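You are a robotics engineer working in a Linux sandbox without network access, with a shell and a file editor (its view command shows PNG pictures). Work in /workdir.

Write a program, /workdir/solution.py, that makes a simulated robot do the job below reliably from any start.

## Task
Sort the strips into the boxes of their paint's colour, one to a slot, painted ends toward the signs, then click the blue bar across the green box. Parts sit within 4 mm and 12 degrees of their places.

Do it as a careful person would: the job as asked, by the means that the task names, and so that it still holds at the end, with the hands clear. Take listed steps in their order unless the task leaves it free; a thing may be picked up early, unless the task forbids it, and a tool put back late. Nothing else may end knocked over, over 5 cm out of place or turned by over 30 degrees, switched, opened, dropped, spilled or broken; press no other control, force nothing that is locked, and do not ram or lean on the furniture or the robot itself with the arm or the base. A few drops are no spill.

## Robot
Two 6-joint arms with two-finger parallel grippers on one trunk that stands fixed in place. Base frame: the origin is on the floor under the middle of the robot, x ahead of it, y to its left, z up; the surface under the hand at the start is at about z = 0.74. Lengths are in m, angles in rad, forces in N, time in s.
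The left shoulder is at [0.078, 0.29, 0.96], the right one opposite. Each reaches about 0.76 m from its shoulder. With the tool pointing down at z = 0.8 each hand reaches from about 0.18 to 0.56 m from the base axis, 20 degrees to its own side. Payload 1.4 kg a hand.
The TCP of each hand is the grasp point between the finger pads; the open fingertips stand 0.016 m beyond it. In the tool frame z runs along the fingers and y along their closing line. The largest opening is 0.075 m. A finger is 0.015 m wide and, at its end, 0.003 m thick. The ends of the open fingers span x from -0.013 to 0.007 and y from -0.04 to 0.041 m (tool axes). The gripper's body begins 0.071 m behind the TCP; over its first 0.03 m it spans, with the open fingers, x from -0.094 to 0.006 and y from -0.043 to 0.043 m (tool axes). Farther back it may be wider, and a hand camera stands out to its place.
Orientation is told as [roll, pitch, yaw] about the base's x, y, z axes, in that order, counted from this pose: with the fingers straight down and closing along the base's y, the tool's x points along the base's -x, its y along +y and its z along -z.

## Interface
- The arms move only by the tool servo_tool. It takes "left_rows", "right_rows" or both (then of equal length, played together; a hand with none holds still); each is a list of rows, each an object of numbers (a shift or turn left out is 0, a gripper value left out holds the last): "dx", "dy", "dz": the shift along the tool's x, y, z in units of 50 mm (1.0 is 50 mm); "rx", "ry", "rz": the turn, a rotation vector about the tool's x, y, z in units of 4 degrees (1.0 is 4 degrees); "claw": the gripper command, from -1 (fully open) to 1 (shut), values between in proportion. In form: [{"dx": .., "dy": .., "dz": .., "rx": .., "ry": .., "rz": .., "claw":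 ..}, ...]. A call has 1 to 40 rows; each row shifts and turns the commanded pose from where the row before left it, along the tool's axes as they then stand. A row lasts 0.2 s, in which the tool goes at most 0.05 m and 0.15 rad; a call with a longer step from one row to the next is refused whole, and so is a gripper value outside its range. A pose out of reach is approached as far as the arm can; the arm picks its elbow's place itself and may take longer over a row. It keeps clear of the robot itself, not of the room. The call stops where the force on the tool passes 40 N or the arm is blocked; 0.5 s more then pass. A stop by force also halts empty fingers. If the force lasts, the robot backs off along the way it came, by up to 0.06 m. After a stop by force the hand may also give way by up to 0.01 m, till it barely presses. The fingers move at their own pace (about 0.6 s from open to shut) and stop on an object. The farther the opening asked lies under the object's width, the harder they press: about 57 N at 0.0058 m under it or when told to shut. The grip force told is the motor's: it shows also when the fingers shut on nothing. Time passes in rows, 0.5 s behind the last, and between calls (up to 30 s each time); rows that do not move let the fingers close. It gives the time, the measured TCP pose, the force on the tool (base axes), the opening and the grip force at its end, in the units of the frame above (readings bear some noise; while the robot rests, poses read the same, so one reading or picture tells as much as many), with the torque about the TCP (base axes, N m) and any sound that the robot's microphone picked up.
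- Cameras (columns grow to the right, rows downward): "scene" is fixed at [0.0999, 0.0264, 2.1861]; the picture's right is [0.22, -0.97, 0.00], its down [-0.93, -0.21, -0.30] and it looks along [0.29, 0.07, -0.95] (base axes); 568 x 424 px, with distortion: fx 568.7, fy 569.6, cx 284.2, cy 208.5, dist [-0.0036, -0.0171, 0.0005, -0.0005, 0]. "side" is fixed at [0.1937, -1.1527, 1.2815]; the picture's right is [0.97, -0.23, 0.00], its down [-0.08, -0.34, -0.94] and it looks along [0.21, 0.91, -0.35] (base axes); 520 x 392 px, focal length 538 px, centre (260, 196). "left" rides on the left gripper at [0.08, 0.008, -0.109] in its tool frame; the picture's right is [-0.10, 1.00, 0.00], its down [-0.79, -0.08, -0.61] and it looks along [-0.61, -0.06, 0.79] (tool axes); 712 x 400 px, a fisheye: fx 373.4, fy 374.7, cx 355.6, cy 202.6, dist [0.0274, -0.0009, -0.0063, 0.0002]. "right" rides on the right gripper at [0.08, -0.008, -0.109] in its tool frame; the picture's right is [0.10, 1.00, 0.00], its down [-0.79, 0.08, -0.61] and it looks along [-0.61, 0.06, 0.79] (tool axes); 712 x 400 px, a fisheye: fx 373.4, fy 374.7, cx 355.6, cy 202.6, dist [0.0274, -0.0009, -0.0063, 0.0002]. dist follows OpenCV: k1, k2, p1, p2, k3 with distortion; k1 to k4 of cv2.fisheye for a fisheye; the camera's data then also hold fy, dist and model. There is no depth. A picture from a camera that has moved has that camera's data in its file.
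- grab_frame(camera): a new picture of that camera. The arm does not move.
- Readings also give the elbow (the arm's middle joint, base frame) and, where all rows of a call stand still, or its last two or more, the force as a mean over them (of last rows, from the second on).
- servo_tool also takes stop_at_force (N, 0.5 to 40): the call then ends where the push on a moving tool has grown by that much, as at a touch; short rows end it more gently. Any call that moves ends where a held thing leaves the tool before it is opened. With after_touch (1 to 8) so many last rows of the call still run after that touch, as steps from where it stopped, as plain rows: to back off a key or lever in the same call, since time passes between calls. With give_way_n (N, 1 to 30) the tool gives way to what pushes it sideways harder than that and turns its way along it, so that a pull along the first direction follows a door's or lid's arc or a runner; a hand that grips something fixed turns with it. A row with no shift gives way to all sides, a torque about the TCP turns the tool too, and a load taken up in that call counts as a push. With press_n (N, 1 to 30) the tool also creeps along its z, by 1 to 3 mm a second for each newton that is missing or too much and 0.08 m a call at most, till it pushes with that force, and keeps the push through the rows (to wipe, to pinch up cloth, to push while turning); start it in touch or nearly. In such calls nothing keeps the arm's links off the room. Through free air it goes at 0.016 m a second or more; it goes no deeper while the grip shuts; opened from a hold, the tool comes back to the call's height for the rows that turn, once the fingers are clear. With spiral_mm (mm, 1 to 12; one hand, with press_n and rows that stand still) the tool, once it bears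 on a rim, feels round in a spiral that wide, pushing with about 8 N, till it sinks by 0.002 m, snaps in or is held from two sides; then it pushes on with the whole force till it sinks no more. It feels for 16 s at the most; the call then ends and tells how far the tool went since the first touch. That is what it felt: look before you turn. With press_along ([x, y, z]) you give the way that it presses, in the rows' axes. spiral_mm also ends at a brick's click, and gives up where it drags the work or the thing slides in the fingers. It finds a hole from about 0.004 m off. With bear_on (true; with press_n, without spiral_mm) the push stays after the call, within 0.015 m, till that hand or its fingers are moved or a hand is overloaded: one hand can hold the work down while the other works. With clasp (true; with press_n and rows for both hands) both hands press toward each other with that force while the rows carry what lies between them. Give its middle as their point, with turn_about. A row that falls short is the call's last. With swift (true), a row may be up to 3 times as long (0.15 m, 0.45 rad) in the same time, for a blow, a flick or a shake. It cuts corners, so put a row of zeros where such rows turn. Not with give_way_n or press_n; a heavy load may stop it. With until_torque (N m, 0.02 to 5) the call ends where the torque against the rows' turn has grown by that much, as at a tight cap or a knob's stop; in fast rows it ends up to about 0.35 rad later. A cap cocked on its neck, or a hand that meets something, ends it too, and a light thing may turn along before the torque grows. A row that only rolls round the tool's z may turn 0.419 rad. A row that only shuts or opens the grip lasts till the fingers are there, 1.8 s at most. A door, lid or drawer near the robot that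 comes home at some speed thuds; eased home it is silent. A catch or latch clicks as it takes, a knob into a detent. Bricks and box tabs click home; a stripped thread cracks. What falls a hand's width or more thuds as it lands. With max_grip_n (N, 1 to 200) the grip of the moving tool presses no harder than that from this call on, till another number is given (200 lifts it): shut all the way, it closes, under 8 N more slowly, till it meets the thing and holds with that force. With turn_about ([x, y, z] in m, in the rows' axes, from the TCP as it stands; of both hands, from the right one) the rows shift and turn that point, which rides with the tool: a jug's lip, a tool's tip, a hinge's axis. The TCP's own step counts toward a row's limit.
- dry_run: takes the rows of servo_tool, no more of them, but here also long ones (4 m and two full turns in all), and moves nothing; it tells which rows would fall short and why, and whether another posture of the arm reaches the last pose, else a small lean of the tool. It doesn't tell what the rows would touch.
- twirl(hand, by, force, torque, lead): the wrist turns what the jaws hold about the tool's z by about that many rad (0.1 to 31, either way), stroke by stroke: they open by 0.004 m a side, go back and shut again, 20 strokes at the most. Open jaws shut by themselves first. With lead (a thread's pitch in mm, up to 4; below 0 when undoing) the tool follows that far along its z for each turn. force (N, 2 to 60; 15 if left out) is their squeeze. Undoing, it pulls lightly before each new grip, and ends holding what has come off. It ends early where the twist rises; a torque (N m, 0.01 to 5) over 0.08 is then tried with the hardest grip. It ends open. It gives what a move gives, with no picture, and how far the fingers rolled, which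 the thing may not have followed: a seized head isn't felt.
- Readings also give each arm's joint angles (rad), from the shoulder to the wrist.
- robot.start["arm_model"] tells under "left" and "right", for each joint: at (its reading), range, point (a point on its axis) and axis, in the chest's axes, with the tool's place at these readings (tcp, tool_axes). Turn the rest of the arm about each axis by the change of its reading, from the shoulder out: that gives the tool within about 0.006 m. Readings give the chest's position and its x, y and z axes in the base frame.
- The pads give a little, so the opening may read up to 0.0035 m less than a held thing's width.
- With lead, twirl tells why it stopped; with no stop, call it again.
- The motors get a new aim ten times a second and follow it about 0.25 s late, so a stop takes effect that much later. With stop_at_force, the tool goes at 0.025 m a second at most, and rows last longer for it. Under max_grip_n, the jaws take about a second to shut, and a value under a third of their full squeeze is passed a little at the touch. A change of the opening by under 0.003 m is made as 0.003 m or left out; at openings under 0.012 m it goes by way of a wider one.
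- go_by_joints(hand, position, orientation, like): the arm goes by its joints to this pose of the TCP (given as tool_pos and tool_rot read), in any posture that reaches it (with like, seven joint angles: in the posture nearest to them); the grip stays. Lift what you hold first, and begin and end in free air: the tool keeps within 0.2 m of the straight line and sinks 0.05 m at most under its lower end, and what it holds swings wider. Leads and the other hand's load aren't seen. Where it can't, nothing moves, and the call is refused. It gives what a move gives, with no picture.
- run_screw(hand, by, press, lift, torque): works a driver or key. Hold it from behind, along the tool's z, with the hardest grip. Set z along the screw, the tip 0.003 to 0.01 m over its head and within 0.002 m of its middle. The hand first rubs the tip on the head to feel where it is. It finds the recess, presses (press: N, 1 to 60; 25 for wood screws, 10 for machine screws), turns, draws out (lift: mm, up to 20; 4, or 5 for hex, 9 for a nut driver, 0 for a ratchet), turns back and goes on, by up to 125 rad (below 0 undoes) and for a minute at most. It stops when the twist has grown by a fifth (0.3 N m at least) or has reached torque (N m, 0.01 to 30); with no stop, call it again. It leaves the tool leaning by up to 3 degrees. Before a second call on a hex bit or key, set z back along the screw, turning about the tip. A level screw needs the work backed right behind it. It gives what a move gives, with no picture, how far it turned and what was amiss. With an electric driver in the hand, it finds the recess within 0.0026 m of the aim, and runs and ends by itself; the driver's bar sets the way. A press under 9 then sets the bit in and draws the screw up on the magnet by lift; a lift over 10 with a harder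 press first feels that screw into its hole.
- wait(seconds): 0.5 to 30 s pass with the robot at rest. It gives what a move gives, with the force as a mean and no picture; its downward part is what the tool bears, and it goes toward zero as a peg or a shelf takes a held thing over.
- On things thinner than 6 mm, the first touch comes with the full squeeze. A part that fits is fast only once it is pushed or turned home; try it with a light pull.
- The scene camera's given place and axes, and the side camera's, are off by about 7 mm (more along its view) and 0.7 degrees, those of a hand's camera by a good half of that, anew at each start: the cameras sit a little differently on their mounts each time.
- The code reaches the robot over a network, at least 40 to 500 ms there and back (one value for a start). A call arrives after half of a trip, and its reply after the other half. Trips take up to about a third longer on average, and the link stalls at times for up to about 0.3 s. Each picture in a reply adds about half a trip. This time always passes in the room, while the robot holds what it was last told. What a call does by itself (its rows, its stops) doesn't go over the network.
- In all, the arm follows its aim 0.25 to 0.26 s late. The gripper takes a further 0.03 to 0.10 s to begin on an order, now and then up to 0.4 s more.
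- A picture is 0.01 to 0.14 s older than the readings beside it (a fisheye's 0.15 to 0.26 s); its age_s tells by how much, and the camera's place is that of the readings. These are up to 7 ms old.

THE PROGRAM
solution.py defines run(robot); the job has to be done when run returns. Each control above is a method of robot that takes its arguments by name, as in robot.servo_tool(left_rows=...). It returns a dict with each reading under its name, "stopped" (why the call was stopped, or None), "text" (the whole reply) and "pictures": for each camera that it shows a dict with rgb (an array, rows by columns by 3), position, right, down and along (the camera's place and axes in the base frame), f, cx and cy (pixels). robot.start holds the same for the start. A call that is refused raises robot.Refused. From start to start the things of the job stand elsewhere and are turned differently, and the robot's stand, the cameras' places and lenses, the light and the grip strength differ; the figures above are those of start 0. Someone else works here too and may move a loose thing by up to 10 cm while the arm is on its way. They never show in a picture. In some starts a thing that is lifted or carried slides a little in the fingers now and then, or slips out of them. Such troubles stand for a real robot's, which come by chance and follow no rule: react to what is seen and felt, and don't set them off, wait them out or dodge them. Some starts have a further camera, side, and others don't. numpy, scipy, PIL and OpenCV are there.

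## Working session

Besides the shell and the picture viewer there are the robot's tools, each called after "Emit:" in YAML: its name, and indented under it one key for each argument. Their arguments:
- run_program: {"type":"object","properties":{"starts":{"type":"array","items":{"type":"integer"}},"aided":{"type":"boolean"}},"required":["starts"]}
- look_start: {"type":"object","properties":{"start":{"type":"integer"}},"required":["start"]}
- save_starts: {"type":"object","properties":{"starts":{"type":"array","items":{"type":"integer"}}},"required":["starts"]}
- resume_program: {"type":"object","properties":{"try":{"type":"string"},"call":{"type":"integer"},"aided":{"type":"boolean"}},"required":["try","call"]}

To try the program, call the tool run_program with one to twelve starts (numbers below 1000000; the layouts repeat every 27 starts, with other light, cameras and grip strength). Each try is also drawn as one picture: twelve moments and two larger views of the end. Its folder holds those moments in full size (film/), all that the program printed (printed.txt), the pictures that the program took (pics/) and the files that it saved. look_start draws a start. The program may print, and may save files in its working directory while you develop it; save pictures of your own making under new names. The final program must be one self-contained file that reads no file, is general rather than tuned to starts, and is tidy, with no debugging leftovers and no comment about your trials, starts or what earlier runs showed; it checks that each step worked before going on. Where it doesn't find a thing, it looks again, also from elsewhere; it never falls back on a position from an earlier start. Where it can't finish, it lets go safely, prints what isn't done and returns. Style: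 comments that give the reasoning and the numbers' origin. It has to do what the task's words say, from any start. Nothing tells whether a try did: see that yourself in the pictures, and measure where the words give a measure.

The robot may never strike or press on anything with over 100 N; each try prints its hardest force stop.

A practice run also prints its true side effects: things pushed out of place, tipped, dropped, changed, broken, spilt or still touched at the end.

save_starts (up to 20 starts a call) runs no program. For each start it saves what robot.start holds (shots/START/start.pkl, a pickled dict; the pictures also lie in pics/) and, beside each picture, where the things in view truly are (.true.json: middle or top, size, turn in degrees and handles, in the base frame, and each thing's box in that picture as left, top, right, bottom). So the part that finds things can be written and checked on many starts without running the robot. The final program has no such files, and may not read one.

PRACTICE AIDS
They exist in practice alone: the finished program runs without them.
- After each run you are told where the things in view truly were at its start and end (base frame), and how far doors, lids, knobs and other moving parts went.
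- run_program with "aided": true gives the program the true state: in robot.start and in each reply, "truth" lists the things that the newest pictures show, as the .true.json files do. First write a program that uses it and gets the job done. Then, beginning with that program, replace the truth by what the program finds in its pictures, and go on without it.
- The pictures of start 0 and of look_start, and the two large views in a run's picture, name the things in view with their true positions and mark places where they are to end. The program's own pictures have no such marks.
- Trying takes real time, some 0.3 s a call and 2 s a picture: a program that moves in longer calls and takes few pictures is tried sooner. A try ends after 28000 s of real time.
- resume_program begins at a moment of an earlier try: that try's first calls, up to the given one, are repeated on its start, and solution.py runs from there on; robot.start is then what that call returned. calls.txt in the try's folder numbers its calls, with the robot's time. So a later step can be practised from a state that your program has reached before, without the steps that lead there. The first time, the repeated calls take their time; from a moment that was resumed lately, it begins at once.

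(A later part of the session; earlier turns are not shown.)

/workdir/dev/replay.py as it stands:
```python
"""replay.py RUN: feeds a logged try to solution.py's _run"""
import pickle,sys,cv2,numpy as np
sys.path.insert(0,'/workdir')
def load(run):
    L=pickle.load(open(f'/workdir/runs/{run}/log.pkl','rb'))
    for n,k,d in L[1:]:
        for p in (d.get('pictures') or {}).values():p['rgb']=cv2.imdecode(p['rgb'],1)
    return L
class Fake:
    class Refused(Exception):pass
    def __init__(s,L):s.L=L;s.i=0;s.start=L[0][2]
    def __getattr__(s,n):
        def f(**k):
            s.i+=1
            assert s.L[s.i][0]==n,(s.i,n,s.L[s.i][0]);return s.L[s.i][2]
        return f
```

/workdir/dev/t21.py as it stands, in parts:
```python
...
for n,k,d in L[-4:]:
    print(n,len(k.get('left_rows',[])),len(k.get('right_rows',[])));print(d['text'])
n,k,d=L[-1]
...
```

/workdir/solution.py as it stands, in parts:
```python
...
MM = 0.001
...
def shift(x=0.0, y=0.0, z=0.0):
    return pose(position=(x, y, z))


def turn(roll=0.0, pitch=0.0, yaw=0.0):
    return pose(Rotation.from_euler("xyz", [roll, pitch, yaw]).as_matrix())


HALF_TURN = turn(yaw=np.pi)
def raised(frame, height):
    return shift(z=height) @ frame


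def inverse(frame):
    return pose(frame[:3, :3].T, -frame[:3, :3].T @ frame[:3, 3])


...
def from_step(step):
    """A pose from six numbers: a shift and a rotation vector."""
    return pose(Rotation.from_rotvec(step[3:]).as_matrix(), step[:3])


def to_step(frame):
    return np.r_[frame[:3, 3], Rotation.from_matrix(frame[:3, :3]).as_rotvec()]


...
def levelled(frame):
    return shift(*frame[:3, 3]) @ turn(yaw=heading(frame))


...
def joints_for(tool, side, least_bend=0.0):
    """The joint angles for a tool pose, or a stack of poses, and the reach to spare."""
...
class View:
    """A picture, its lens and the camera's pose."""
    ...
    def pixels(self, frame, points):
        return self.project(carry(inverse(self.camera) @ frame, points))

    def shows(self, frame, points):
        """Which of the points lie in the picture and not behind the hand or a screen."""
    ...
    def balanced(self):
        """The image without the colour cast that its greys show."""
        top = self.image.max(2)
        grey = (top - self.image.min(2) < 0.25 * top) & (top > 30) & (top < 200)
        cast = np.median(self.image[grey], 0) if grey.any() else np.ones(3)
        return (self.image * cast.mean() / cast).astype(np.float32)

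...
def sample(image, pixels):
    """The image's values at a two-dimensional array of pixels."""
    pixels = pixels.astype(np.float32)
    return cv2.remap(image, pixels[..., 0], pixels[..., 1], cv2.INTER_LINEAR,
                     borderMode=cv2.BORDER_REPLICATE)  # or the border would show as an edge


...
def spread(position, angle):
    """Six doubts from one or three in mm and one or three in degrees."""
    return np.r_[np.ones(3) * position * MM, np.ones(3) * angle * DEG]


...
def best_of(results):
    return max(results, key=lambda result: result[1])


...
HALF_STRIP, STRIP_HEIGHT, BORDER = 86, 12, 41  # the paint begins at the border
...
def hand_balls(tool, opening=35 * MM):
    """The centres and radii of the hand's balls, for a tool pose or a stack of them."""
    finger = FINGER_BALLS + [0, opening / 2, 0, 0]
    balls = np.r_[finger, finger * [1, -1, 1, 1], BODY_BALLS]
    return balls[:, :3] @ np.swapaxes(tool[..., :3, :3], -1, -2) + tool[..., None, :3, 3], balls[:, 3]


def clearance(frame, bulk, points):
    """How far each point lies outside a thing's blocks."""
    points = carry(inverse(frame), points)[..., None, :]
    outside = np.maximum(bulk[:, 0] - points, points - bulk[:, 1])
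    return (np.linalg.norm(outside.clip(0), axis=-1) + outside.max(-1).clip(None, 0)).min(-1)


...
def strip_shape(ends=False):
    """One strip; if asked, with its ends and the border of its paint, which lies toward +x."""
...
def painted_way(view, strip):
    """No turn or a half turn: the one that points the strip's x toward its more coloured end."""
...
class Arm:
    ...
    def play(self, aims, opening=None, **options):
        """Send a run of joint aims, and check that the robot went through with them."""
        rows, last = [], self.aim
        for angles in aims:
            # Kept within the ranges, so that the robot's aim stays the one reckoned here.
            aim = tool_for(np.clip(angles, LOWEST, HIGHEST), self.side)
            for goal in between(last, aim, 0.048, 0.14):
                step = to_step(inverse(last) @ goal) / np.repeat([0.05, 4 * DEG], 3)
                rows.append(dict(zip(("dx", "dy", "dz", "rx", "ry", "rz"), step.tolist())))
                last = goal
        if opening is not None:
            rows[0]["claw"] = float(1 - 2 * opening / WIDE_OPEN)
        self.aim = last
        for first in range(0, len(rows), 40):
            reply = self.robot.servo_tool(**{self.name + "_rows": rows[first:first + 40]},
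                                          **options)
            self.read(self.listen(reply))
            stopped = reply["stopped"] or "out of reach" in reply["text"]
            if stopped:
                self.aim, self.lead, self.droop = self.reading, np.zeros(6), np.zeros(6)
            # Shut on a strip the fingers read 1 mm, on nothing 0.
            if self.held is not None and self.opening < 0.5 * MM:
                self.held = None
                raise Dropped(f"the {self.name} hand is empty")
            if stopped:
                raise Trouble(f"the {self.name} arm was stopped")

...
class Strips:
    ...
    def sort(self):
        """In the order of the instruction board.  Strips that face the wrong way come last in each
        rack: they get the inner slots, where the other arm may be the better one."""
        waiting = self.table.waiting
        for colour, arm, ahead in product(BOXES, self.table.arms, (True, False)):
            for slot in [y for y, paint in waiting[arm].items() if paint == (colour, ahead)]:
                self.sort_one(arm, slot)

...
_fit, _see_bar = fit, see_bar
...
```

```bash
cd /workdir && for d in runs/02[4-7]_*; do echo "$(basename $d) $(grep -c 'moved in the fingers' $d/notes.txt) $(grep -E 'TROUBLE' $d/notes.txt | grep -v 'moved in the fingers' | sed 's/.*TROUBLE //' | sort | uniq -c | tr -s ' ' | tr '\n' ';' | cut -c1-220)"; done; ls runs/027_start318; cat runs/027_start318/printed.txt
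```

```text
024_start298 1 
024_start301 0 
024_start308 0 
024_start313 0 
025_start299 0 
025_start300 1  1 Dropped('the left hand is empty'); 1 Moved('the bar is not where it was'); 1 Trouble('the bar does not lie in its notches');
025_start302 0  2 Moved('a thing lies out of reach');
025_start303 0  1 Trouble('the fingers do not line up');
025_start304 1 
025_start307 0  1 Moved('a thing lies out of reach'); 1 Moved('the bar is not where it was'); 1 Trouble('the fingers do not line up');
025_start315 0 
025_start316 0 
026_start305 0  1 Moved('the bar is not where it was');
026_start306 2  1 Moved('the strip is not between the fingers');
026_start309 2 
026_start310 0  1 Dropped('the left hand is empty');
026_start311 1 
026_start312 2  1 Moved('the bar is not where it was');
026_start326 0  1 Dropped('the left hand is empty');
027_start297 0 
027_start314 0 
027_start317 0  1 Moved('the bar is not where it was');
027_start318 0  1 Moved('the bar is not where it was'); 2 Trouble('the right arm was stopped');
027_start319 0 
027_start320 2 
027_start321 1 
027_start322 0 
027_start323 1 
calls.txt
film
film.png
fits.pkl
log.pkl
notes.txt
pics
printed.txt
solution.py
Done: 16 strips are in their slots and the bar has clicked in.
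```

```bash
cd /workdir && cat dev/show.py; awk '/^\[4[6-9] /,/^\[51 /' runs/026_start306/notes.txt | grep -v -E 'press|steer' | tr -s ' ' | cut -c1-200 | head -70; python dev/show.py 026_start306 49,50,51,52,53,54 2 1
```

```text
import sys;sys.path+=['/workdir','/workdir/dev']
from replay import *;from tools import sheet
run=sys.argv[1];L=load(run);P=[d for n,k,d in L[1:] if d.get('pictures')]
idx=[int(x) for x in sys.argv[2].split(',')];cols=int(sys.argv[3]) if len(sys.argv)>3 else 3;s=float(sys.argv[4]) if len(sys.argv)>4 else 1
box=[int(x) for x in sys.argv[5].split(',')] if len(sys.argv)>5 else None
ims=[]
for i in idx:
    im=(255*(list(P[i-1]['pictures'].values())[0]['rgb'][...,::-1]/255.)**.75).astype(np.uint8)
    if box:im=im[box[1]:box[3],box[0]:box[2]]
    im=cv2.resize(im,None,fx=s,fy=s,interpolation=cv2.INTER_CUBIC if s>=1 else cv2.INTER_AREA);cv2.putText(im,str(i),(4,20),0,.7,(255,0,255),2);ims.append(im)
sheet(ims,'/workdir/v/a.png',cols,1)
[46 260] boxes 0.87 [-1.23 -0.86 -0.51 0.41 -0.61 -3.97]
[46 260] seated 1.0
[46 260] ===== left yellow False 130.0 left 20.0
[47 266] rack 0.93 [-0.25 1.02 0.2 0.03 -0.37 1.89]
[47 266] at 20.0 [1.81 1.99 1.11 1.76 2.09 1.24]
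[48 268] rack 0.92 [-0.01 -0.24 -0.18 0.37 0.95 -1.67]
[48 268] at 0 [0.73 0.76 1.47 0.69 0.79 1.57]
[48 268] end -1.9 0.21
[48 270] free place [327.67 371.78] -75.0 0.24
[48 286] stands [-0.63 0.66 0.14 -4.84 6.65 3.62] [ 1.2 -0.9 1.6]
[49 302] paint 125.87
[49 302] standing 0.93 -30 9 [ -4.29 2.17 -0.44 0.03 -14.42 -0.94]
[49 302] at 18.0 [4.68 2.09 1.23 4.82 1.92 0.85]
[50 304] paint 131.54
[50 304] standing 1.0 0 0 [ -2.57 2.12 -1.88 0.04 -13.59 0.14]
[50 304] at 0 [3.21 0.79 1.52 3.18 0.72 1.44]
[51 306] paint 131.22
```

View /workdir/v/a.png

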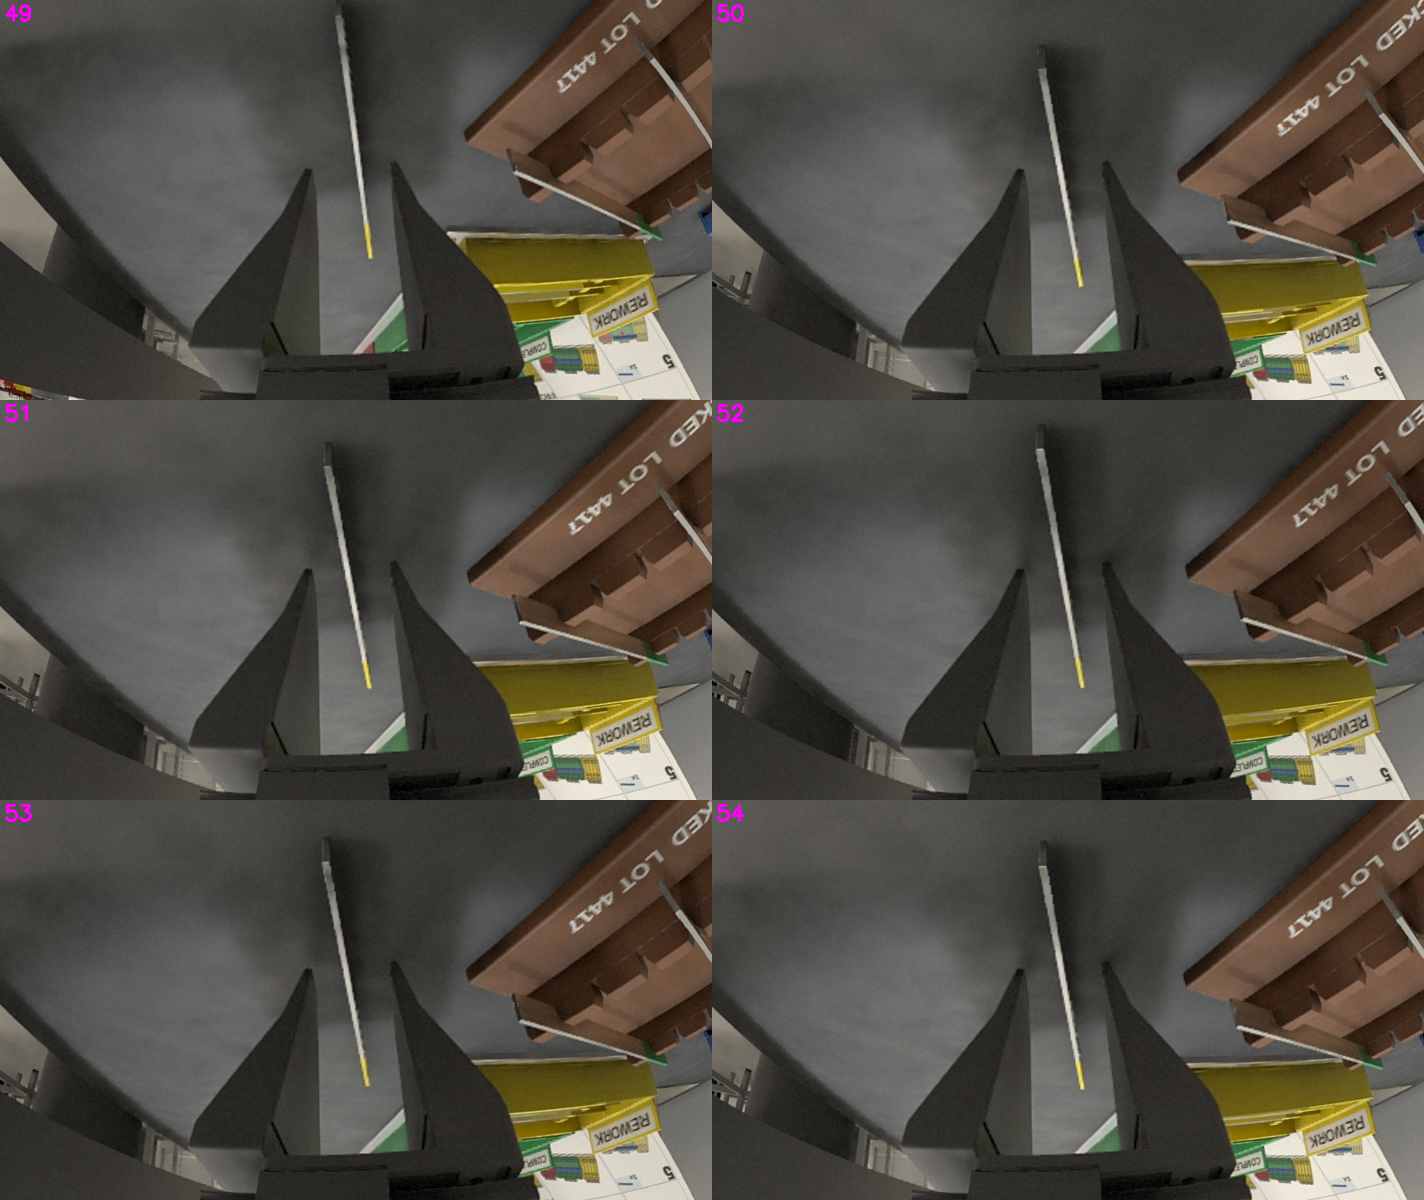

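```bash
cd /workdir && cat dev/replay.py; cat > /tmp/b.py <<'E'
import sys;sys.path+=['/workdir','/workdir/dev']
from replay import *
import solution as S, numpy as np
np.set_printoptions(precision=3,suppress=True,linewidth=200)
L=load('027_start318')
for i,(n,k,d) in enumerate(L):
    if n=='servo_tool' and 'meet the robot' in d.get('text',''):
        prev=L[i-1][2]
        T=S.shift(*prev['right_tool_pos'])@S.turn(*prev['right_tool_rot'])@S.DOWN
        print([l for l in d['text'].split('\n') if 'reach' in l])
        for j,r in enumerate(k['right_rows']):
            T=T@S.from_step(np.array([r[a] for a in('dx','dy','dz','rx','ry','rz')])*np.repeat([.05,4*S.DEG],3))
            c,rad=S.hand_balls(T)
            cl=S.clearance(np.eye(4),S.BODY_BULK,c)-rad
            print(j+1,T[:3,3],S.joints_for(T,-1)[0],round(cl.min()*1000),c[cl.argmin()],cl.argmin(), 'cam',np.linalg.norm((T@np.array([.08,0,-.109,1]))[:2]-[.06,-.3]).round(3))
E
python /tmp/b.py
```

```text
"""replay.py RUN: feeds a logged try to solution.py's _run"""
import pickle,sys,cv2,numpy as np
sys.path.insert(0,'/workdir')
def load(run):
    L=pickle.load(open(f'/workdir/runs/{run}/log.pkl','rb'))
    for n,k,d in L[1:]:
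        for p in (d.get('pictures') or {}).values():p['rgb']=cv2.imdecode(p['rgb'],1)
    return L
class Fake:
    class Refused(Exception):pass
    def __init__(s,L):s.L=L;s.i=0;s.start=L[0][2]
    def __getattr__(s,n):
        def f(**k):
            s.i+=1
            assert s.L[s.i][0]==n,(s.i,n,s.L[s.i][0]);return s.L[s.i][2]
        return fTraceback (most recent call last):
  File "/tmp/b.py", line 9, in <module>
    T=S.shift(*prev['right_tool_pos'])@S.turn(*prev['right_tool_rot'])@S.DOWN
               ~~~~^^^^^^^^^^^^^^^^^^
KeyError: 'right_tool_pos'
```

```bash
cd /workdir && sed -i "s/prev=L\[i-1\]\[2\]/prev=next(x[2] for x in L[i-1::-1] if 'right_tool_pos' in x[2])/" /tmp/b.py && python /tmp/b.py
```

```text
["right hand out of reach, approached as far as the arm can: row 24 (row 24: the arm would meet the robot's body; short by 0.014 m and 0.0 rad)"]
1 [ 0.248 -0.45   0.98 ] [-0.57  -0.016  1.6    1.525 -0.013  0.553] 124 [ 0.244 -0.433  0.966] 0 cam 0.18
2 [ 0.248 -0.45   0.98 ] [-0.57  -0.016  1.6    1.525 -0.013  0.553] 124 [ 0.244 -0.433  0.966] 0 cam 0.18
3 [ 0.253 -0.442  0.97 ] [-0.534 -0.007  1.63   1.501  0.005  0.6  ] 119 [ 0.248 -0.425  0.957] 0 cam 0.184
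4 [ 0.259 -0.433  0.96 ] [-0.497  0.004  1.657  1.477  0.022  0.647] 114 [ 0.253 -0.416  0.948] 0 cam 0.189
5 [ 0.261 -0.424  0.952] [-0.464  0.006  1.687  1.463  0.04   0.694] 109 [ 0.253 -0.407  0.94 ] 0 cam 0.191
6 [ 0.263 -0.415  0.944] [-0.431  0.011  1.715  1.448  0.058  0.74 ] 104 [ 0.254 -0.399  0.933] 0 cam 0.194
7 [ 0.264 -0.405  0.937] [-0.398  0.014  1.745  1.433  0.076  0.787] 99 [ 0.253 -0.39   0.925] 0 cam 0.196
8 [ 0.265 -0.396  0.929] [-0.365  0.019  1.773  1.419  0.093  0.834] 94 [ 0.253 -0.381  0.918] 0 cam 0.198
9 [ 0.264 -0.386  0.921] [-0.332  0.022  1.803  1.404  0.111  0.881] 89 [ 0.251 -0.372  0.911] 0 cam 0.2
10 [ 0.264 -0.377  0.913] [-0.299  0.027  1.83   1.389  0.129  0.928] 84 [ 0.25  -0.363  0.903] 0 cam 0.202
11 [ 0.263 -0.367  0.906] [-0.266  0.029  1.86   1.375  0.147  0.975] 78 [ 0.248 -0.354  0.896] 0 cam 0.203
12 [ 0.261 -0.357  0.899] [-0.233  0.034  1.888  1.36   0.165  1.021] 73 [ 0.245 -0.345  0.889] 0 cam 0.204
13 [ 0.259 -0.348  0.891] [-0.201  0.037  1.918  1.346  0.183  1.069] 67 [ 0.242 -0.337  0.882] 0 cam 0.205
14 [ 0.256 -0.338  0.884] [-0.167  0.042  1.946  1.331  0.2    1.115] 62 [ 0.238 -0.328  0.875] 0 cam 0.206
15 [ 0.252 -0.329  0.877] [-0.135  0.045  1.976  1.317  0.218  1.162] 56 [ 0.234 -0.32   0.869] 0 cam 0.206
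16 [ 0.249 -0.32   0.87 ] [-0.101  0.05   2.004  1.302  0.236  1.209] 51 [ 0.229 -0.312  0.862] 0 cam 0.206
17 [ 0.244 -0.311  0.864] [-0.069  0.052  2.033  1.287  0.254  1.256] 46 [ 0.224 -0.305  0.856] 0 cam 0.205
18 [ 0.239 -0.302  0.857] [-0.035  0.057  2.061  1.272  0.272  1.303] 41 [ 0.219 -0.297  0.85 ] 0 cam 0.205
19 [ 0.233 -0.294  0.851] [-0.003  0.06   2.091  1.258  0.289  1.35 ] 34 [ 0.212 -0.29   0.844] 0 cam 0.203
20 [ 0.227 -0.285  0.845] [0.031 0.065 2.119 1.243 0.307 1.397] 28 [ 0.206 -0.283  0.838] 0 cam 0.202
21 [ 0.22  -0.278  0.839] [0.062 0.068 2.149 1.229 0.325 1.444] 21 [ 0.199 -0.276  0.832] 0 cam 0.2
22 [ 0.212 -0.27   0.834] [0.096 0.072 2.177 1.214 0.343 1.49 ] 13 [ 0.191 -0.27   0.827] 0 cam 0.198
23 [ 0.212 -0.27   0.834] [0.096 0.072 2.177 1.214 0.343 1.49 ] 13 [ 0.191 -0.27   0.827] 0 cam 0.198
24 [ 0.212 -0.27   0.804] [0.096 0.166 2.23  1.067 0.343 1.491] 13 [ 0.191 -0.27   0.797] 0 cam 0.197
["right hand out of reach, approached as far as the arm can: row 5 (row 5: the arm would meet the robot's body; short by 0.004 m and 0.0 rad)"]
1 [ 0.213 -0.256  0.797] [0.015 0.203 2.251 1.026 0.502 1.581] 14 [ 0.198 -0.283  0.853] 6 cam 0.191
2 [ 0.213 -0.256  0.817] [0.015 0.127 2.224 1.129 0.502 1.582] 14 [ 0.192 -0.253  0.811] 0 cam 0.191
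3 [ 0.212 -0.256  0.838] [0.014 0.06  2.188 1.232 0.502 1.582] 13 [ 0.191 -0.253  0.832] 0 cam 0.191
4 [ 0.212 -0.256  0.838] [0.014 0.06  2.188 1.232 0.502 1.582] 13 [ 0.191 -0.253  0.832] 0 cam 0.191
5 [ 0.185 -0.274  0.841] [-0.061 -0.034  2.271  1.284  0.453  1.662] -14 [ 0.164 -0.272  0.835] 0 cam 0.175
6 [ 0.16  -0.284  0.844] [-0.135 -0.128  2.344  1.336  0.421  1.736] -26 [ 0.139 -0.282  0.837] 0 cam 0.162
7 [ 0.135 -0.291  0.845] [-0.21  -0.221  2.418  1.388  0.389  1.81 ] -31 [ 0.147 -0.289  0.827] 14 cam 0.149
8 [ 0.11  -0.294  0.844] [-0.283 -0.313  2.492  1.438  0.356  1.883] -38 [ 0.121 -0.291  0.825] 14 cam 0.136
9 [ 0.085 -0.293  0.841] [-0.357 -0.404  2.566  1.487  0.324  1.956] -41 [ 0.097 -0.291  0.822] 14 cam 0.125
10 [ 0.085 -0.293  0.841] [-0.357 -0.404  2.566  1.487  0.324  1.956] -41 [ 0.097 -0.291  0.822] 14 cam 0.125
11 [ 0.085 -0.293  0.841] [-0.357 -0.404  2.566  1.487  0.324  1.956] -41 [ 0.097 -0.291  0.822] 14 cam 0.125
12 [ 0.085 -0.293  0.841] [-0.357 -0.404  2.566  1.487  0.324  1.956] -41 [ 0.097 -0.291  0.822] 14 cam 0.125
13 [ 0.085 -0.293  0.841] [-0.357 -0.404  2.566  1.487  0.324  1.956] -41 [ 0.097 -0.291  0.822] 14 cam 0.125
```

```bash
cd /workdir && cat > dev/stand2.py <<'E'
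"""compare ways of following a standing strip over logged series of looks"""
import sys,glob,pickle;sys.path+=['/workdir','/workdir/dev']
from replay import *
from solution import *
import solution as S
shape=strip_shape(ends=True);N=len(shape.rows)
def see(view,guess,standing,mode,first):
    if mode: guess=raised(levelled(guess),(standing-guess)[2,3])
    facing,best=painted_way(view,guess),(None,0)
    offs=product((0,15,-15,30,-30,45,-45),(0,-9,9)) if (first or mode<2) else product((0,8,-8),(0,))
    for along,aside in offs:
        start=guess@shift(along*MM,aside*MM)@facing
        best=best_of([best,S._fit(view,shape,start,spread([7,4,1],[0.1,1,2]))])
        if best[1]>0.95:break
    return best[0]@facing,best[1]
out=[]
for d in sorted(sum([glob.glob(f'/workdir/runs/{r}_*') for r in sys.argv[1:]],[])):
    run=d.split('/')[-1];L=load(run);P=[x[2] for x in L[1:] if x[2].get('pictures')]
    F=[f for f in pickle.load(open(d+'/fits.pkl','rb')) if f['rows']==N]
    firsts={}
    for f in F:firsts.setdefault(f['pic'],f)
    series=[]
    for p in sorted(firsts):
        if p-1 in firsts:series[-1].append(firsts[p])
        else:series.append([firsts[p]])
    for s in series:
        standing=s[0]['guess'];res=[]
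        for mode in(0,1,2):
            g=standing;tr=[]
            for i,f in enumerate(s):
                v=View(list(P[f['pic']-1]['pictures'].values())[0],f['camera']);v.blind=np.unpackbits(f['blind'])[:v.blind.size].reshape(v.blind.shape)>0
                g,sh=see(v,g,standing,mode,i==0);tr.append([*to_step(inverse(standing)@g)[[0,1,2,4]]*1000,sh])
            res.append(np.array(tr))
        out.append((run,s[0]['pic'],res))
pickle.dump(out,open('/tmp/stand_%s.pkl'%sys.argv[1],'wb'))
E
(python dev/stand2.py 026 & python dev/stand2.py 027; wait); cat > /tmp/c.py <<'E'
import pickle,numpy as np
np.set_printoptions(precision=2,suppress=True,linewidth=200)
out=pickle.load(open('/tmp/stand_026.pkl','rb'))+pickle.load(open('/tmp/stand_027.pkl','rb'))
print(len(out))
for m in range(3):
    sp=np.array([np.ptp(r[m][:,0]) for _,_,r in out]);sh=np.array([r[m][:,4].min() for _,_,r in out]);z=np.array([abs(r[m][:,2]).max() for _,_,r in out])
    print(m,np.percentile(sp,[50,90,97,100]),np.sort(sh)[:8],np.percentile(z,[50,90,100]))
for run,p,r in out:
    if max(np.ptp(x[:,0]) for x in r)>6 or min(x[:,4].min() for x in r)<0.86:print(run,p,[ (x[:,0].round(1),x[:,4].round(2)) for x in r])
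E
python /tmp/c.py
```

```text
79
0 [ 1.56  4.79 27.17 42.06] [0.82 0.88 0.9  0.91 0.91 0.91 0.92 0.92] [2.02 2.92 4.89]
1 [ 1.53  9.45 22.26 40.81] [0.82 0.83 0.86 0.89 0.9  0.91 0.91 0.91] [1.71 2.53 3.87]
2 [ 1.51  4.96 13.01 23.11] [0.75 0.89 0.9  0.91 0.91 0.91 0.92 0.92] [1.67 2.45 3.59]
026_start305 95 [(array([32.3,  8. ,  8.8,  9.3]), array([0.91, 0.99, 1.  , 1.  ])), (array([32.3,  7.9,  9.4, 10.2]), array([0.91, 0.99, 1.  , 1.  ])), (array([32.3, 13.7,  9.2, 10.2]), array([0.91, 0.89, 1.  , 1.  ]))]
026_start306 27 [(array([5.6, 5.7]), array([1., 1.])), (array([ 5.6, 17.2]), array([1.  , 0.96])), (array([ 5.6, 17.2]), array([1.  , 0.96]))]
026_start306 49 [(array([ -4.3,  -2.6,   4.8,  -1.2, -23.8]), array([0.93, 1.  , 0.96, 1.  , 0.88])), (array([ -4.3,  -2.9,  -3.5,  -2.1, -12.2]), array([0.93, 1.  , 1.  , 1.  , 0.89])), (array([-4.3, -2.9, -3.5, -2.1, -2. ]), array([0.93, 1.  , 1.  , 1.  , 1.  ]))]
026_start306 128 [(array([16.7, 27.2, 56.3, 19.9, 16.6, 14.2, 18.7, 15.7]), array([1.  , 0.94, 0.94, 0.98, 1.  , 1.  , 1.  , 0.99])), (array([16.7, 30.7, 16.1, 18. , 17.2, 13.4, 23.6, 15.6]), array([1.  , 0.83, 1.  , 0.99, 1.  , 1.  , 0.91, 0.99])), (array([16.7, 15.8, 16.1, 18. , 17.9, 13.5, 22.9, 15.6]), array([1.  , 1.  , 1.  , 0.98, 1.  , 1.  , 0.91, 0.99]))]
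026_start309 153 [(array([-15.5,  -4.1,  -3. ,   0.4,   0.6]), array([0.95, 0.9 , 0.96, 1.  , 1.  ])), (array([-15.5,   2.6,   2.2,   0.4,   0.3]), array([0.95, 1.  , 1.  , 1.  , 1.  ])), (array([-15.5,   2.3,  -0.3,   0.4,   0.2]), array([0.95, 1.  , 1.  , 1.  , 1.  ]))]
027_start314 109 [(array([-3.2, -3.6, -4. ]), array([1.  , 1.  , 0.99])), (array([ -3.2, -12.5,  -5.2]), array([1.  , 0.92, 0.99])), (array([-3.2, -7.6, -5.1]), array([1.  , 0.9 , 0.99]))]
027_start318 106 [(array([10.7, 16.1, 15.2, 17.2]), array([0.94, 1.  , 1.  , 1.  ])), (array([ 10.7,  16.8,  15. , -15.2]), array([0.94, 1.  , 1.  , 0.86])), (array([10.7, 16.8, 15. , 16.9]), array([0.94, 1.  , 1.  , 1.  ]))]
027_start320 80 [(array([2.7, 6.4, 7.2, 8. ]), array([0.97, 1.  , 1.  , 1.  ])), (array([ 2.7, 16.8,  8.6,  8.5]), array([0.97, 0.92, 1.  , 1.  ])), (array([ 2.7, 16.4,  8.7,  8.3]), array([0.97, 0.92, 1.  , 1.  ]))]
027_start321 141 [(array([-2.9, -8.2, -2.8, -2. ]), array([1.  , 0.92, 1.  , 1.  ])), (array([-2.9, -8.6, -2.6, -2.8]), array([1.  , 0.92, 1.  , 1.  ])), (array([-2.9, -1.8, -2.5, -2.8]), array([1., 1., 1., 1.]))]
027_start322 102 [(array([-18.2,  15.5,  15.8,  13.1]), array([0.82, 1.  , 1.  , 1.  ])), (array([-18.2,  22.6,  19.3,  13.7]), array([0.82, 0.96, 1.  , 1.  ])), (array([-18.2,  -9.6, -20.3, -16.3]), array([0.82, 0.75, 0.9 , 0.87]))]
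```

```bash
cd /workdir && cat > dev/stand3.py <<'E'
"""cache the looks at standing strips"""
import sys,glob,pickle;sys.path+=['/workdir','/workdir/dev']
from replay import *
from solution import *
N=len(strip_shape(ends=True).rows);out=[]
for d in sorted(sum([glob.glob(f'/workdir/runs/{r}_*') for r in sys.argv[1:]],[])):
    run=d.split('/')[-1];L=pickle.load(open(d+'/log.pkl','rb'));P=[x[2] for x in L[1:] if x[2].get('pictures')]
    F=[f for f in pickle.load(open(d+'/fits.pkl','rb')) if f['rows']==N]
    firsts={}
    for f in F:firsts.setdefault(f['pic'],f)
    series=[]
    for p in sorted(firsts):
        f=dict(firsts[p],picture=list(P[p-1]['pictures'].values())[0])
        if p-1 in firsts:series[-1].append(f)
        else:series.append([f])
    out+=[(run,s) for s in series]
pickle.dump(out,open('/tmp/series.pkl','wb'));print(len(out))
E
python dev/stand3.py 024 025 026 027
cat > dev/stand4.py <<'E'
import sys,pickle;sys.path+=['/workdir','/workdir/dev']
from solution import *
import solution as S
shape=strip_shape(ends=True)
def slid(view, strip, within=60):
    x, y = np.mgrid[-HALF_STRIP - within:HALF_STRIP + within, -12:12:0.4]
    points = np.dstack([x, y, 0 * x + STRIP_HEIGHT / 2]) * MM
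    colour = sample(view.balanced(), view.pixels(strip, points))
    shown = view.shows(strip, points)
    white = colour.min(2)
    paint = ((np.ptp(colour, axis=2) > 0.4 * colour.max(2) + 5) & shown).any(1)
    bare = ((white > 1.4 * np.median(white, 1, keepdims=True) + 10) & shown).any(1) & ~paint
    seen = shown[:, 30]
    painted = np.arange(-HALF_STRIP, HALF_STRIP) >= BORDER
    scores = np.array([np.correlate((bare - 0.5) * seen, ~part, 'valid') + np.correlate((paint - 0.5) * seen, part, 'valid') for part in (painted, painted[::-1])])
    way, k = np.unravel_index(np.argmax(scores - 0.01*abs(np.arange(-within,within+1))), scores.shape)
    return (k - within) * MM, (np.eye(4), HALF_TURN)[way]
def see(view,guess,standing,mode):
    guess=raised(levelled(guess),(standing-guess)[2,3])
    along,facing=slid(view,guess)
    best=(None,0)
    for aside in (0,-9,9):
        best=best_of([best,S._fit(view,shape,guess@shift(along,aside*MM)@facing,spread([(7,3)[mode],4,1],[0.1,1,2]))])
        if best[1]>.95:break
    return best[0]@facing,best[1],along,facing is HALF_TURN
out=[]
for run,s in pickle.load(open('/tmp/series.pkl','rb'))[int(sys.argv[1])::2]:
    standing=s[0]['guess'];res=[]
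    for mode in(0,1):
        g=standing;tr=[]
        for f in s:
            v=View(dict(f['picture'],rgb=cv2.imdecode(f['picture']['rgb'],1)),f['camera']);v.blind=np.unpackbits(f['blind'])[:v.blind.size].reshape(v.blind.shape)>0
            x0=to_step(inverse(standing)@g)[0]
            g,sh,al,ht=see(v,g,standing,mode);tr.append([*to_step(inverse(standing)@g)[[0,1,2,4]]*1000,sh,(x0+al)*1000,ht])
        res.append(np.array(tr))
    out.append((run,s[0]['pic'],res))
pickle.dump(out,open('/tmp/stand_%s.pkl'%sys.argv[1],'wb'))
E
(python dev/stand4.py 0 & python dev/stand4.py 1; wait); cat > /tmp/c.py <<'E'
import pickle,numpy as np
np.set_printoptions(precision=2,suppress=True,linewidth=200)
out=pickle.load(open('/tmp/stand_0.pkl','rb'))+pickle.load(open('/tmp/stand_1.pkl','rb'))
print(len(out))
for m in range(len(out[0][2])):
    sp=np.array([np.ptp(r[m][:,0]) for _,_,r in out]);sh=np.array([r[m][:,4].min() for _,_,r in out]);z=np.array([abs(r[m][:,2]).max() for _,_,r in out])
    print(m,np.percentile(sp,[50,90,97,100]),np.sort(sh)[:8],np.percentile(z,[50,90,100]),'turned',sum(r[m][:,6].sum() for _,_,r in out), np.percentile(np.concatenate([r[m][:,5]-r[m][:,0] for _,_,r in out]),[0,3,50,97,100]))
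for run,p,r in out:
    if max(np.ptp(x[:,0]) for x in r)>6 or min(x[:,4].min() for x in r)<0.86:print(run,p,r[0][:,5].round(),*[ (x[:,0].round(1),x[:,4].round(2)) for x in r])
E
python /tmp/c.py | sed 's/array//g' | tr -s ' ' | cut -c1-250
```

```text
129
129
0 [ 2.49 13.61 50.45 60.4 ] [0.34 0.35 0.41 0.41 0.41 0.43 0.43 0.43] [1.54 2.42 3.64] turned 107.0 [-15.81 -8.96 -1.01 6.54 11.63]
1 [ 2.1 11.21 46.65 52.68] [0.35 0.38 0.41 0.43 0.44 0.45 0.47 0.48] [1.47 2.29 3.05] turned 107.0 [-10.54 -5.09 -0.68 4.77 9.5 ]
024_start298 78 [11. 10. 18. 13. 15. 12. 8.] (([ 7.8, 19.7, 15.6, 8.9, 7.8, 8.4, 7.4]), ([1. , 0.83, 0.91, 1. , 1. , 1. , 1. ])) (([ 9.1, 12.8, 8.7, 9. , 8.1, 8.5, 7.4]), ([0.9, 0.9, 1. , 1. , 1. , 1. , 1. ]))
024_start298 149 [3. 3.] (([ 3. , 11.9]), ([1. , 0.87])) (([3. , 2.8]), ([1., 1.]))
025_start300 87 [-51. -51. -51. -52. -50. -51.] (([-46.9, -46.2, -44.1, -45.3, -49.8, -44.7]), ([0.99, 0.94, 0.52, 0.46, 0.98, 0.85])) (([-50.8, -50.4, -52. , -50.9, -49.9, -50.7]), ([0.99, 0.93, 0.58, 0.51, 0.98, 0.9 ]))
025_start304 106 [ 0. -55. -57. -58.] (([ 0.1, -51.3, -60.3, -54.4]), ([1. , 0.54, 0.77, 0.49])) (([ 0.2, -52.4, -44.9, -46.8]), ([1. , 0.44, 0.35, 0.83]))
025_start315 39 [-2. -4. -5. -4.] (([-2. , -2. , -1.5, -1.3]), ([1., 1., 1., 1.])) (([-2. , -2.1, -9.3, -1.5]), ([1. , 1. , 0.98, 1. ]))
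026_start305 39 [-2. -3. -3. -4.] (([ -2.2, -1. , -1. , -11.3]), ([1. , 1. , 1. , 0.88])) (([-2.2, -0.9, -1.1, -1.1]), ([1., 1., 1., 1.]))
026_start305 95 [18. 17. 17. 19.] (([ 9.1, 7.9, 14.9, 10.3]), ([0.84, 0.99, 0.91, 1. ])) (([16.2, 8.2, 15.2, 10.8]), ([0.84, 0.99, 0.91, 1. ]))
026_start306 32 [ 7. 7. 10.] (([-2.4, -1.1, 7. ]), ([1. , 1. , 0.97])) (([-1.9, -0.8, 7.1]), ([1. , 1. , 0.97]))
026_start309 67 [-44. -44. -45.] (([-35.8, -42.9, -38.2]), ([0.88, 0.95, 0.85])) (([-43.7, -42.9, -47. ]), ([1. , 0.95, 0.43]))
026_start309 111 [ 0. -44. -45. -44. -44. -44.] (([ 1. , -40.6, -40.4, -49.3, -41.3, -40.8]), ([1. , 0.89, 0.47, 0.41, 0.85, 0.43])) (([ 1. , -40.8, -45.8, -48.9, -44.2, -42.6]), ([1. , 0.89, 0.47, 0.46, 0.41, 0.54]))
026_start309 153 [ 0. 1. -1. -0. -1.] (([ 7. , 2.4, -0.3, 0.5, 0.3]), ([0.83, 1. , 1. , 1. , 1. ])) (([-9.5, 2.4, -0.3, 0.4, 0.2]), ([0.99, 1. , 1. , 1. , 1. ]))
026_start310 70 [-48. -48.] (([-42.1, -48.5]), ([0.88, 0.93])) (([-51.1, -48.4]), ([0.96, 0.93]))
026_start311 118 [-43. 3. -43.] (([-48.1, 4.9, -36.8]), ([0.98, 1. , 0.84])) (([-45.1, 4.9, -38.3]), ([0.9 , 1. , 0.83]))
026_start312 40 [-6. -5. -4. -5.] (([-16.4, -3.2, -2.9, -3.1]), ([0.83, 1. , 1. , 1. ])) (([-14.3, -3.2, -2.9, -3.3]), ([0.82, 1. , 1. , 1. ]))
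026_start312 89 [ 0. -60. -46.] (([ -0.3, -53.3, -38.7]), ([1. , 0.43, 0.83])) (([ -0.7, -42.6, -48.8]), ([1. , 0.87, 0.71]))
027_start314 109 [-5. -6. -6.] (([ -3.1, -12.4, -5.1]), ([1. , 0.92, 0.99])) (([-3.1, -7.5, -5.2]), ([1. , 0.9 , 0.99]))
027_start318 106 [-34. -31. -32. -39.] (([-31.1, -27.3, -22.5, -30.2]), ([0.92, 0.9 , 0.89, 0.94])) (([-31.2, -27.5, -31. , -30.6]), ([0.92, 0.9 , 1. , 0.94]))
027_start319 114 [-35. -39. -48.] (([-34.8, -34.9, -42.4]), ([0.92, 0.99, 0.8 ])) (([-34.8, -35.1, -49.9]), ([0.92, 0.99, 0.74]))
027_start320 80 [-41. -40. -41. -40.] (([-39.4, -25.2, -25.4, -36.1]), ([0.93, 0.72, 0.71, 0.86])) (([-37. , -30.4, -41.5, -38.8]), ([0.83, 0.71, 0.75, 0.75]))
027_start321 141 [-3. -4. -5. -5.] (([-4.5, 3.8, -2.6, -2.8]), ([0.9 , 0.85, 1. , 1. ])) (([-8.3, -1.6, -2.7, -2.8]), ([0.93, 1. , 1. , 1. ]))
027_start322 75 [-46. -49. -48. -49. -49.] (([-45.9, -47.3, -47.9, -43.1, -41.4]), ([1. , 0.92, 0.96, 0.87, 0.87])) (([-46.1, -48.4, -44.6, -48.7, -44.3]), ([1. , 0.95, 0.74, 0.97, 0.93]))
027_start322 117 [-30. -29. -30.] (([-29.6, -26.2, -21. ]), ([0.94, 0.92, 0.85])) (([-29.6, -26.3, -24.4]), ([0.94, 0.92, 0.83]))
024_start298 120 [-37. -35. -36.] (([-42.2, -27.6, -30.2]), ([0.94, 0.88, 0.84])) (([-36.5, -36. , -35.2]), ([0.94, 0.89, 0.92]))
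024_start301 72 [-46. -46.] (([-38.4, -52.7]), ([0.9 , 0.92])) (([-46.2, -46.3]), ([0.99, 0.95]))
024_start308 81 [-51. -8.] (([-51.7, -6.8]), ([0.99, 1. ])) (([-51.7, -6.9]), ([0.99, 1. ]))
024_start313 76 [-46. -47. -46. -47.] (([-45.8, -38.1, -45.3, -39. ]), ([0.97, 0.88, 0.93, 0.9 ])) (([-45.8, -42.7, -45.4, -46.5]), ([0.96, 0.84, 0.93, 0.91]))
025_start300 65 [ 2. -45. -43. -49. -44.] (([ -0.9, -38.4, -41.9, -42.6, -42.2]), ([0.87, 0.5 , 0.92, 0.96, 0.92])) (([ -0.2, -42.9, -42. , -42.7, -39. ]), ([0.87, 0.52, 0.92, 0.48, 0.88]))
025_start302 115 [-46. -44. -44. -54. -44. -44. -43.] (([-45.6, -43.8, -46.9, -43.9, -38.7, -36.4, -43.1]), ([0.87, 0.73, 0.92, 0.84, 0.91, 0.86, 0.91])) (([-45.6, -43.8, -43.3, -43.4, -40.1, -42.8, -39.6]), ([0.87, 0.73, 0.95, 0.92, 0.88, 0.93, 0.86
025_start304 101 [-43. 2. -44.] (([-33.8, 5.3, -45.9]), ([0.81, 1. , 0.5 ])) (([-41.3, 5.1, -40. ]), ([0.89, 1. , 0.51]))
025_start307 81 [1. 4. 3. 3. 3. 2. 5. 1.] (([ 6.3, -7.3, 4.1, 2.9, 1.8, 5.2, 11.9, 4.4]), ([0.98, 0.98, 1. , 1. , 1. , 1. , 0.83, 1. ])) (([6.1, 5.2, 4.2, 3. , 2. , 0.3, 3.4, 4.1]), ([0.98, 1. , 1. , 1. , 1. , 0.93, 1. , 1. ]))
025_start315 72 [-49. -49.] (([-48.6, -48.4]), ([0.95, 0.34])) (([-48.6, -47.7]), ([0.95, 0.45]))
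025_start316 75 [-47. -48. -48. -48. -49. -48.] (([-43. , -47.8, -39.2, -45.7, -47.6, -41.8]), ([0.97, 1. , 0.84, 0.87, 0.41, 0.86])) (([-43.1, -47.1, -47.6, -44.9, -48.2, -42.2]), ([0.97, 0.99, 0.54, 0.84, 0.9 , 0.85]))
025_start316 141 [-4. -5. -4. -5. -5.] (([-5. , 2.2, -2. , -1.9, -2.1]), ([1. , 0.82, 0.99, 1. , 1. ])) (([-4.8, -3.6, -2.1, -2. , -2.2]), ([1. , 1. , 0.99, 1. , 1. ]))
026_start305 107 [-37. -37. -46.] (([-26.1, -30.2, -37.1]), ([0.79, 0.84, 0.78])) (([-36.4, -38. , -42.1]), ([0.89, 0.87, 0.72]))
026_start306 27 [15. 18.] (([ 5.7, 17. ]), ([1. , 0.96])) (([11.3, 17.1]), ([0.93, 0.96]))
026_start306 49 [-3. -5. -5. -5. -4.] (([-6.9, -2.9, 3.5, -2.2, 2. ]), ([0.94, 1. , 0.96, 1. , 0.86])) (([-6.9, -3. , 2.7, -2.2, -2.2]), ([0.94, 1. , 0.96, 1. , 0.98]))
026_start306 128 [-30. -29. -29. -24. -41. -41. -29. -35.] (([-25.8, -28.2, -22.2, -17.4, -38.7, -32.6, -20.5, -28.9]), ([0.78, 0.96, 0.9 , 0.85, 0.8 , 0.45, 0.35, 0.82])) (([-26.2, -29.2, -28.1, -23.9, -38.9, -35.4, -30.4, -31.8]), ([0.78, 0.88, 0.4
026_start309 131 [7. 7.] (([ 4.9, 11.9]), ([1. , 0.91])) (([ 5. , 11.5]), ([1. , 0.91]))
026_start312 77 [-48. -50.] (([-41.7, -48.9]), ([0.9 , 0.93])) (([-43.9, -49. ]), ([0.94, 0.93]))
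026_start312 95 [ 0. -46.] (([ 0.8, -39.4]), ([1. , 0.43])) (([ 0.8, -42.5]), ([1. , 0.53]))
027_start297 71 [-47. -48.] (([-46.1, -43.5]), ([0.95, 0.8 ])) (([-46.9, -46.9]), ([0.94, 0.91]))
027_start314 70 [-50. -50. -51.] (([-56.2, -43.6, -54.8]), ([0.84, 0.82, 0.41])) (([-49.5, -49.9, -51. ]), ([0.99, 0.93, 0.44]))
027_start317 71 [13. 12. 12. 12. 12. 12.] (([11.3, 20.1, 10.4, 13.8, 18.8, 10.6]), ([1. , 0.84, 1. , 0.92, 0.84, 1. ])) (([11.4, 3. , 10.4, 13.6, 10.9, 10.6]), ([1. , 0.93, 1. , 0.93, 1. , 1. ]))
027_start318 73 [-47. -52.] (([-36.7, -44.3]), ([0.94, 0.43])) (([-36.5, -49.5]), ([0.96, 0.51]))
027_start320 55 [-45. -46.] (([-34.7, -36.4]), ([0.88, 0.82])) (([-39.4, -41.6]), ([0.84, 0.47]))
027_start321 111 [7. 8.] (([3.1, 9.3]), ([1. , 0.84])) (([ 3.3, 11.3]), ([1. , 0.83]))
027_start322 102 [26. 25. 25. 27.] (([25.4, 15.8, 19.4, 20.6]), ([0.86, 1. , 1. , 0.9 ])) (([25.5, 24.9, 20.3, 22.2]), ([0.86, 0.93, 0.9 , 0.9 ]))
027_start323 111 [3. 4.] (([-3.5, 2.3]), ([0.82, 1. ])) (([3.1, 2.3]), ([1., 1.]))
```

```bash
cd /workdir && cat > /tmp/d.py <<'E'
import sys,pickle;sys.path+=['/workdir','/workdir/dev']
from solution import *
rows=[]
for run,s in pickle.load(open('/tmp/series.pkl','rb')):
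    f=s[-1]
    v=View(dict(f['picture'],rgb=cv2.imdecode(f['picture']['rgb'],1)),f['camera'])
    if f['share']<.95:continue
    x,y=np.mgrid[-86:86,-9:9:.4]
    c=sample(v.balanced(),v.pixels(f['frame'],np.dstack([x,y,0*x+6])*MM))
    ch=np.ptp(c,axis=2).max(1);w=c.min(2).max(1);wm=np.median(c.min(2),1);mx=c.max(2).max(1)
    rows.append([np.median(ch[10:115]),np.percentile(ch[10:115],95),np.median(ch[135:165]),np.median(w[10:115]),np.percentile(w[10:115],5),np.median(w[135:165]),np.median(wm[10:115]),np.median(mx[135:165])])
rows=np.array(rows);print(len(rows));print(np.percentile(rows,[0,5,25,50,75,95,100],axis=0).round())
print(rows[np.argsort(rows[:,2])[:12]].round())
E
python /tmp/d.py
```

```text
124
[[  2.   3.  47.  95.  62.  32.  14. 104.]
 [  3.   5.  53. 103.  73.  58.  20. 118.]
 [  4.   6.  61. 123.  86.  71.  30. 143.]
 [  5.   8.  83. 163. 103.  81.  34. 165.]
 [  7.  11. 124. 195. 126.  90.  45. 189.]
 [ 12.  16. 147. 223. 147. 101.  53. 223.]
 [ 15.  20. 161. 240. 188. 115.  66. 244.]]
[[ 14.  16.  47. 186. 123.  83.  38. 130.]
 [  6.   8.  48. 108.  74.  63.  20. 104.]
 [  4.   5.  50. 178. 128.  79.  33. 128.]
 [ 11.  12.  50. 117.  93.  57.  19. 104.]
 [  3.   5.  51. 163.  93.  74.  34. 125.]
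 [  7.   8.  52. 185. 177.  98.  45. 148.]
 [  3.   5.  53. 202. 144.  86.  42. 137.]
 [  3.   5.  53. 195. 101.  81.  35. 134.]
 [  3.   7.  53. 150.  95.  78.  33. 116.]
 [  5.   8.  53. 110.  86.  57.  18. 110.]
 [ 11.  14.  54. 192.  94.  93.  39. 147.]
 [  3.   5.  54. 169. 103.  73.  33. 126.]]
```

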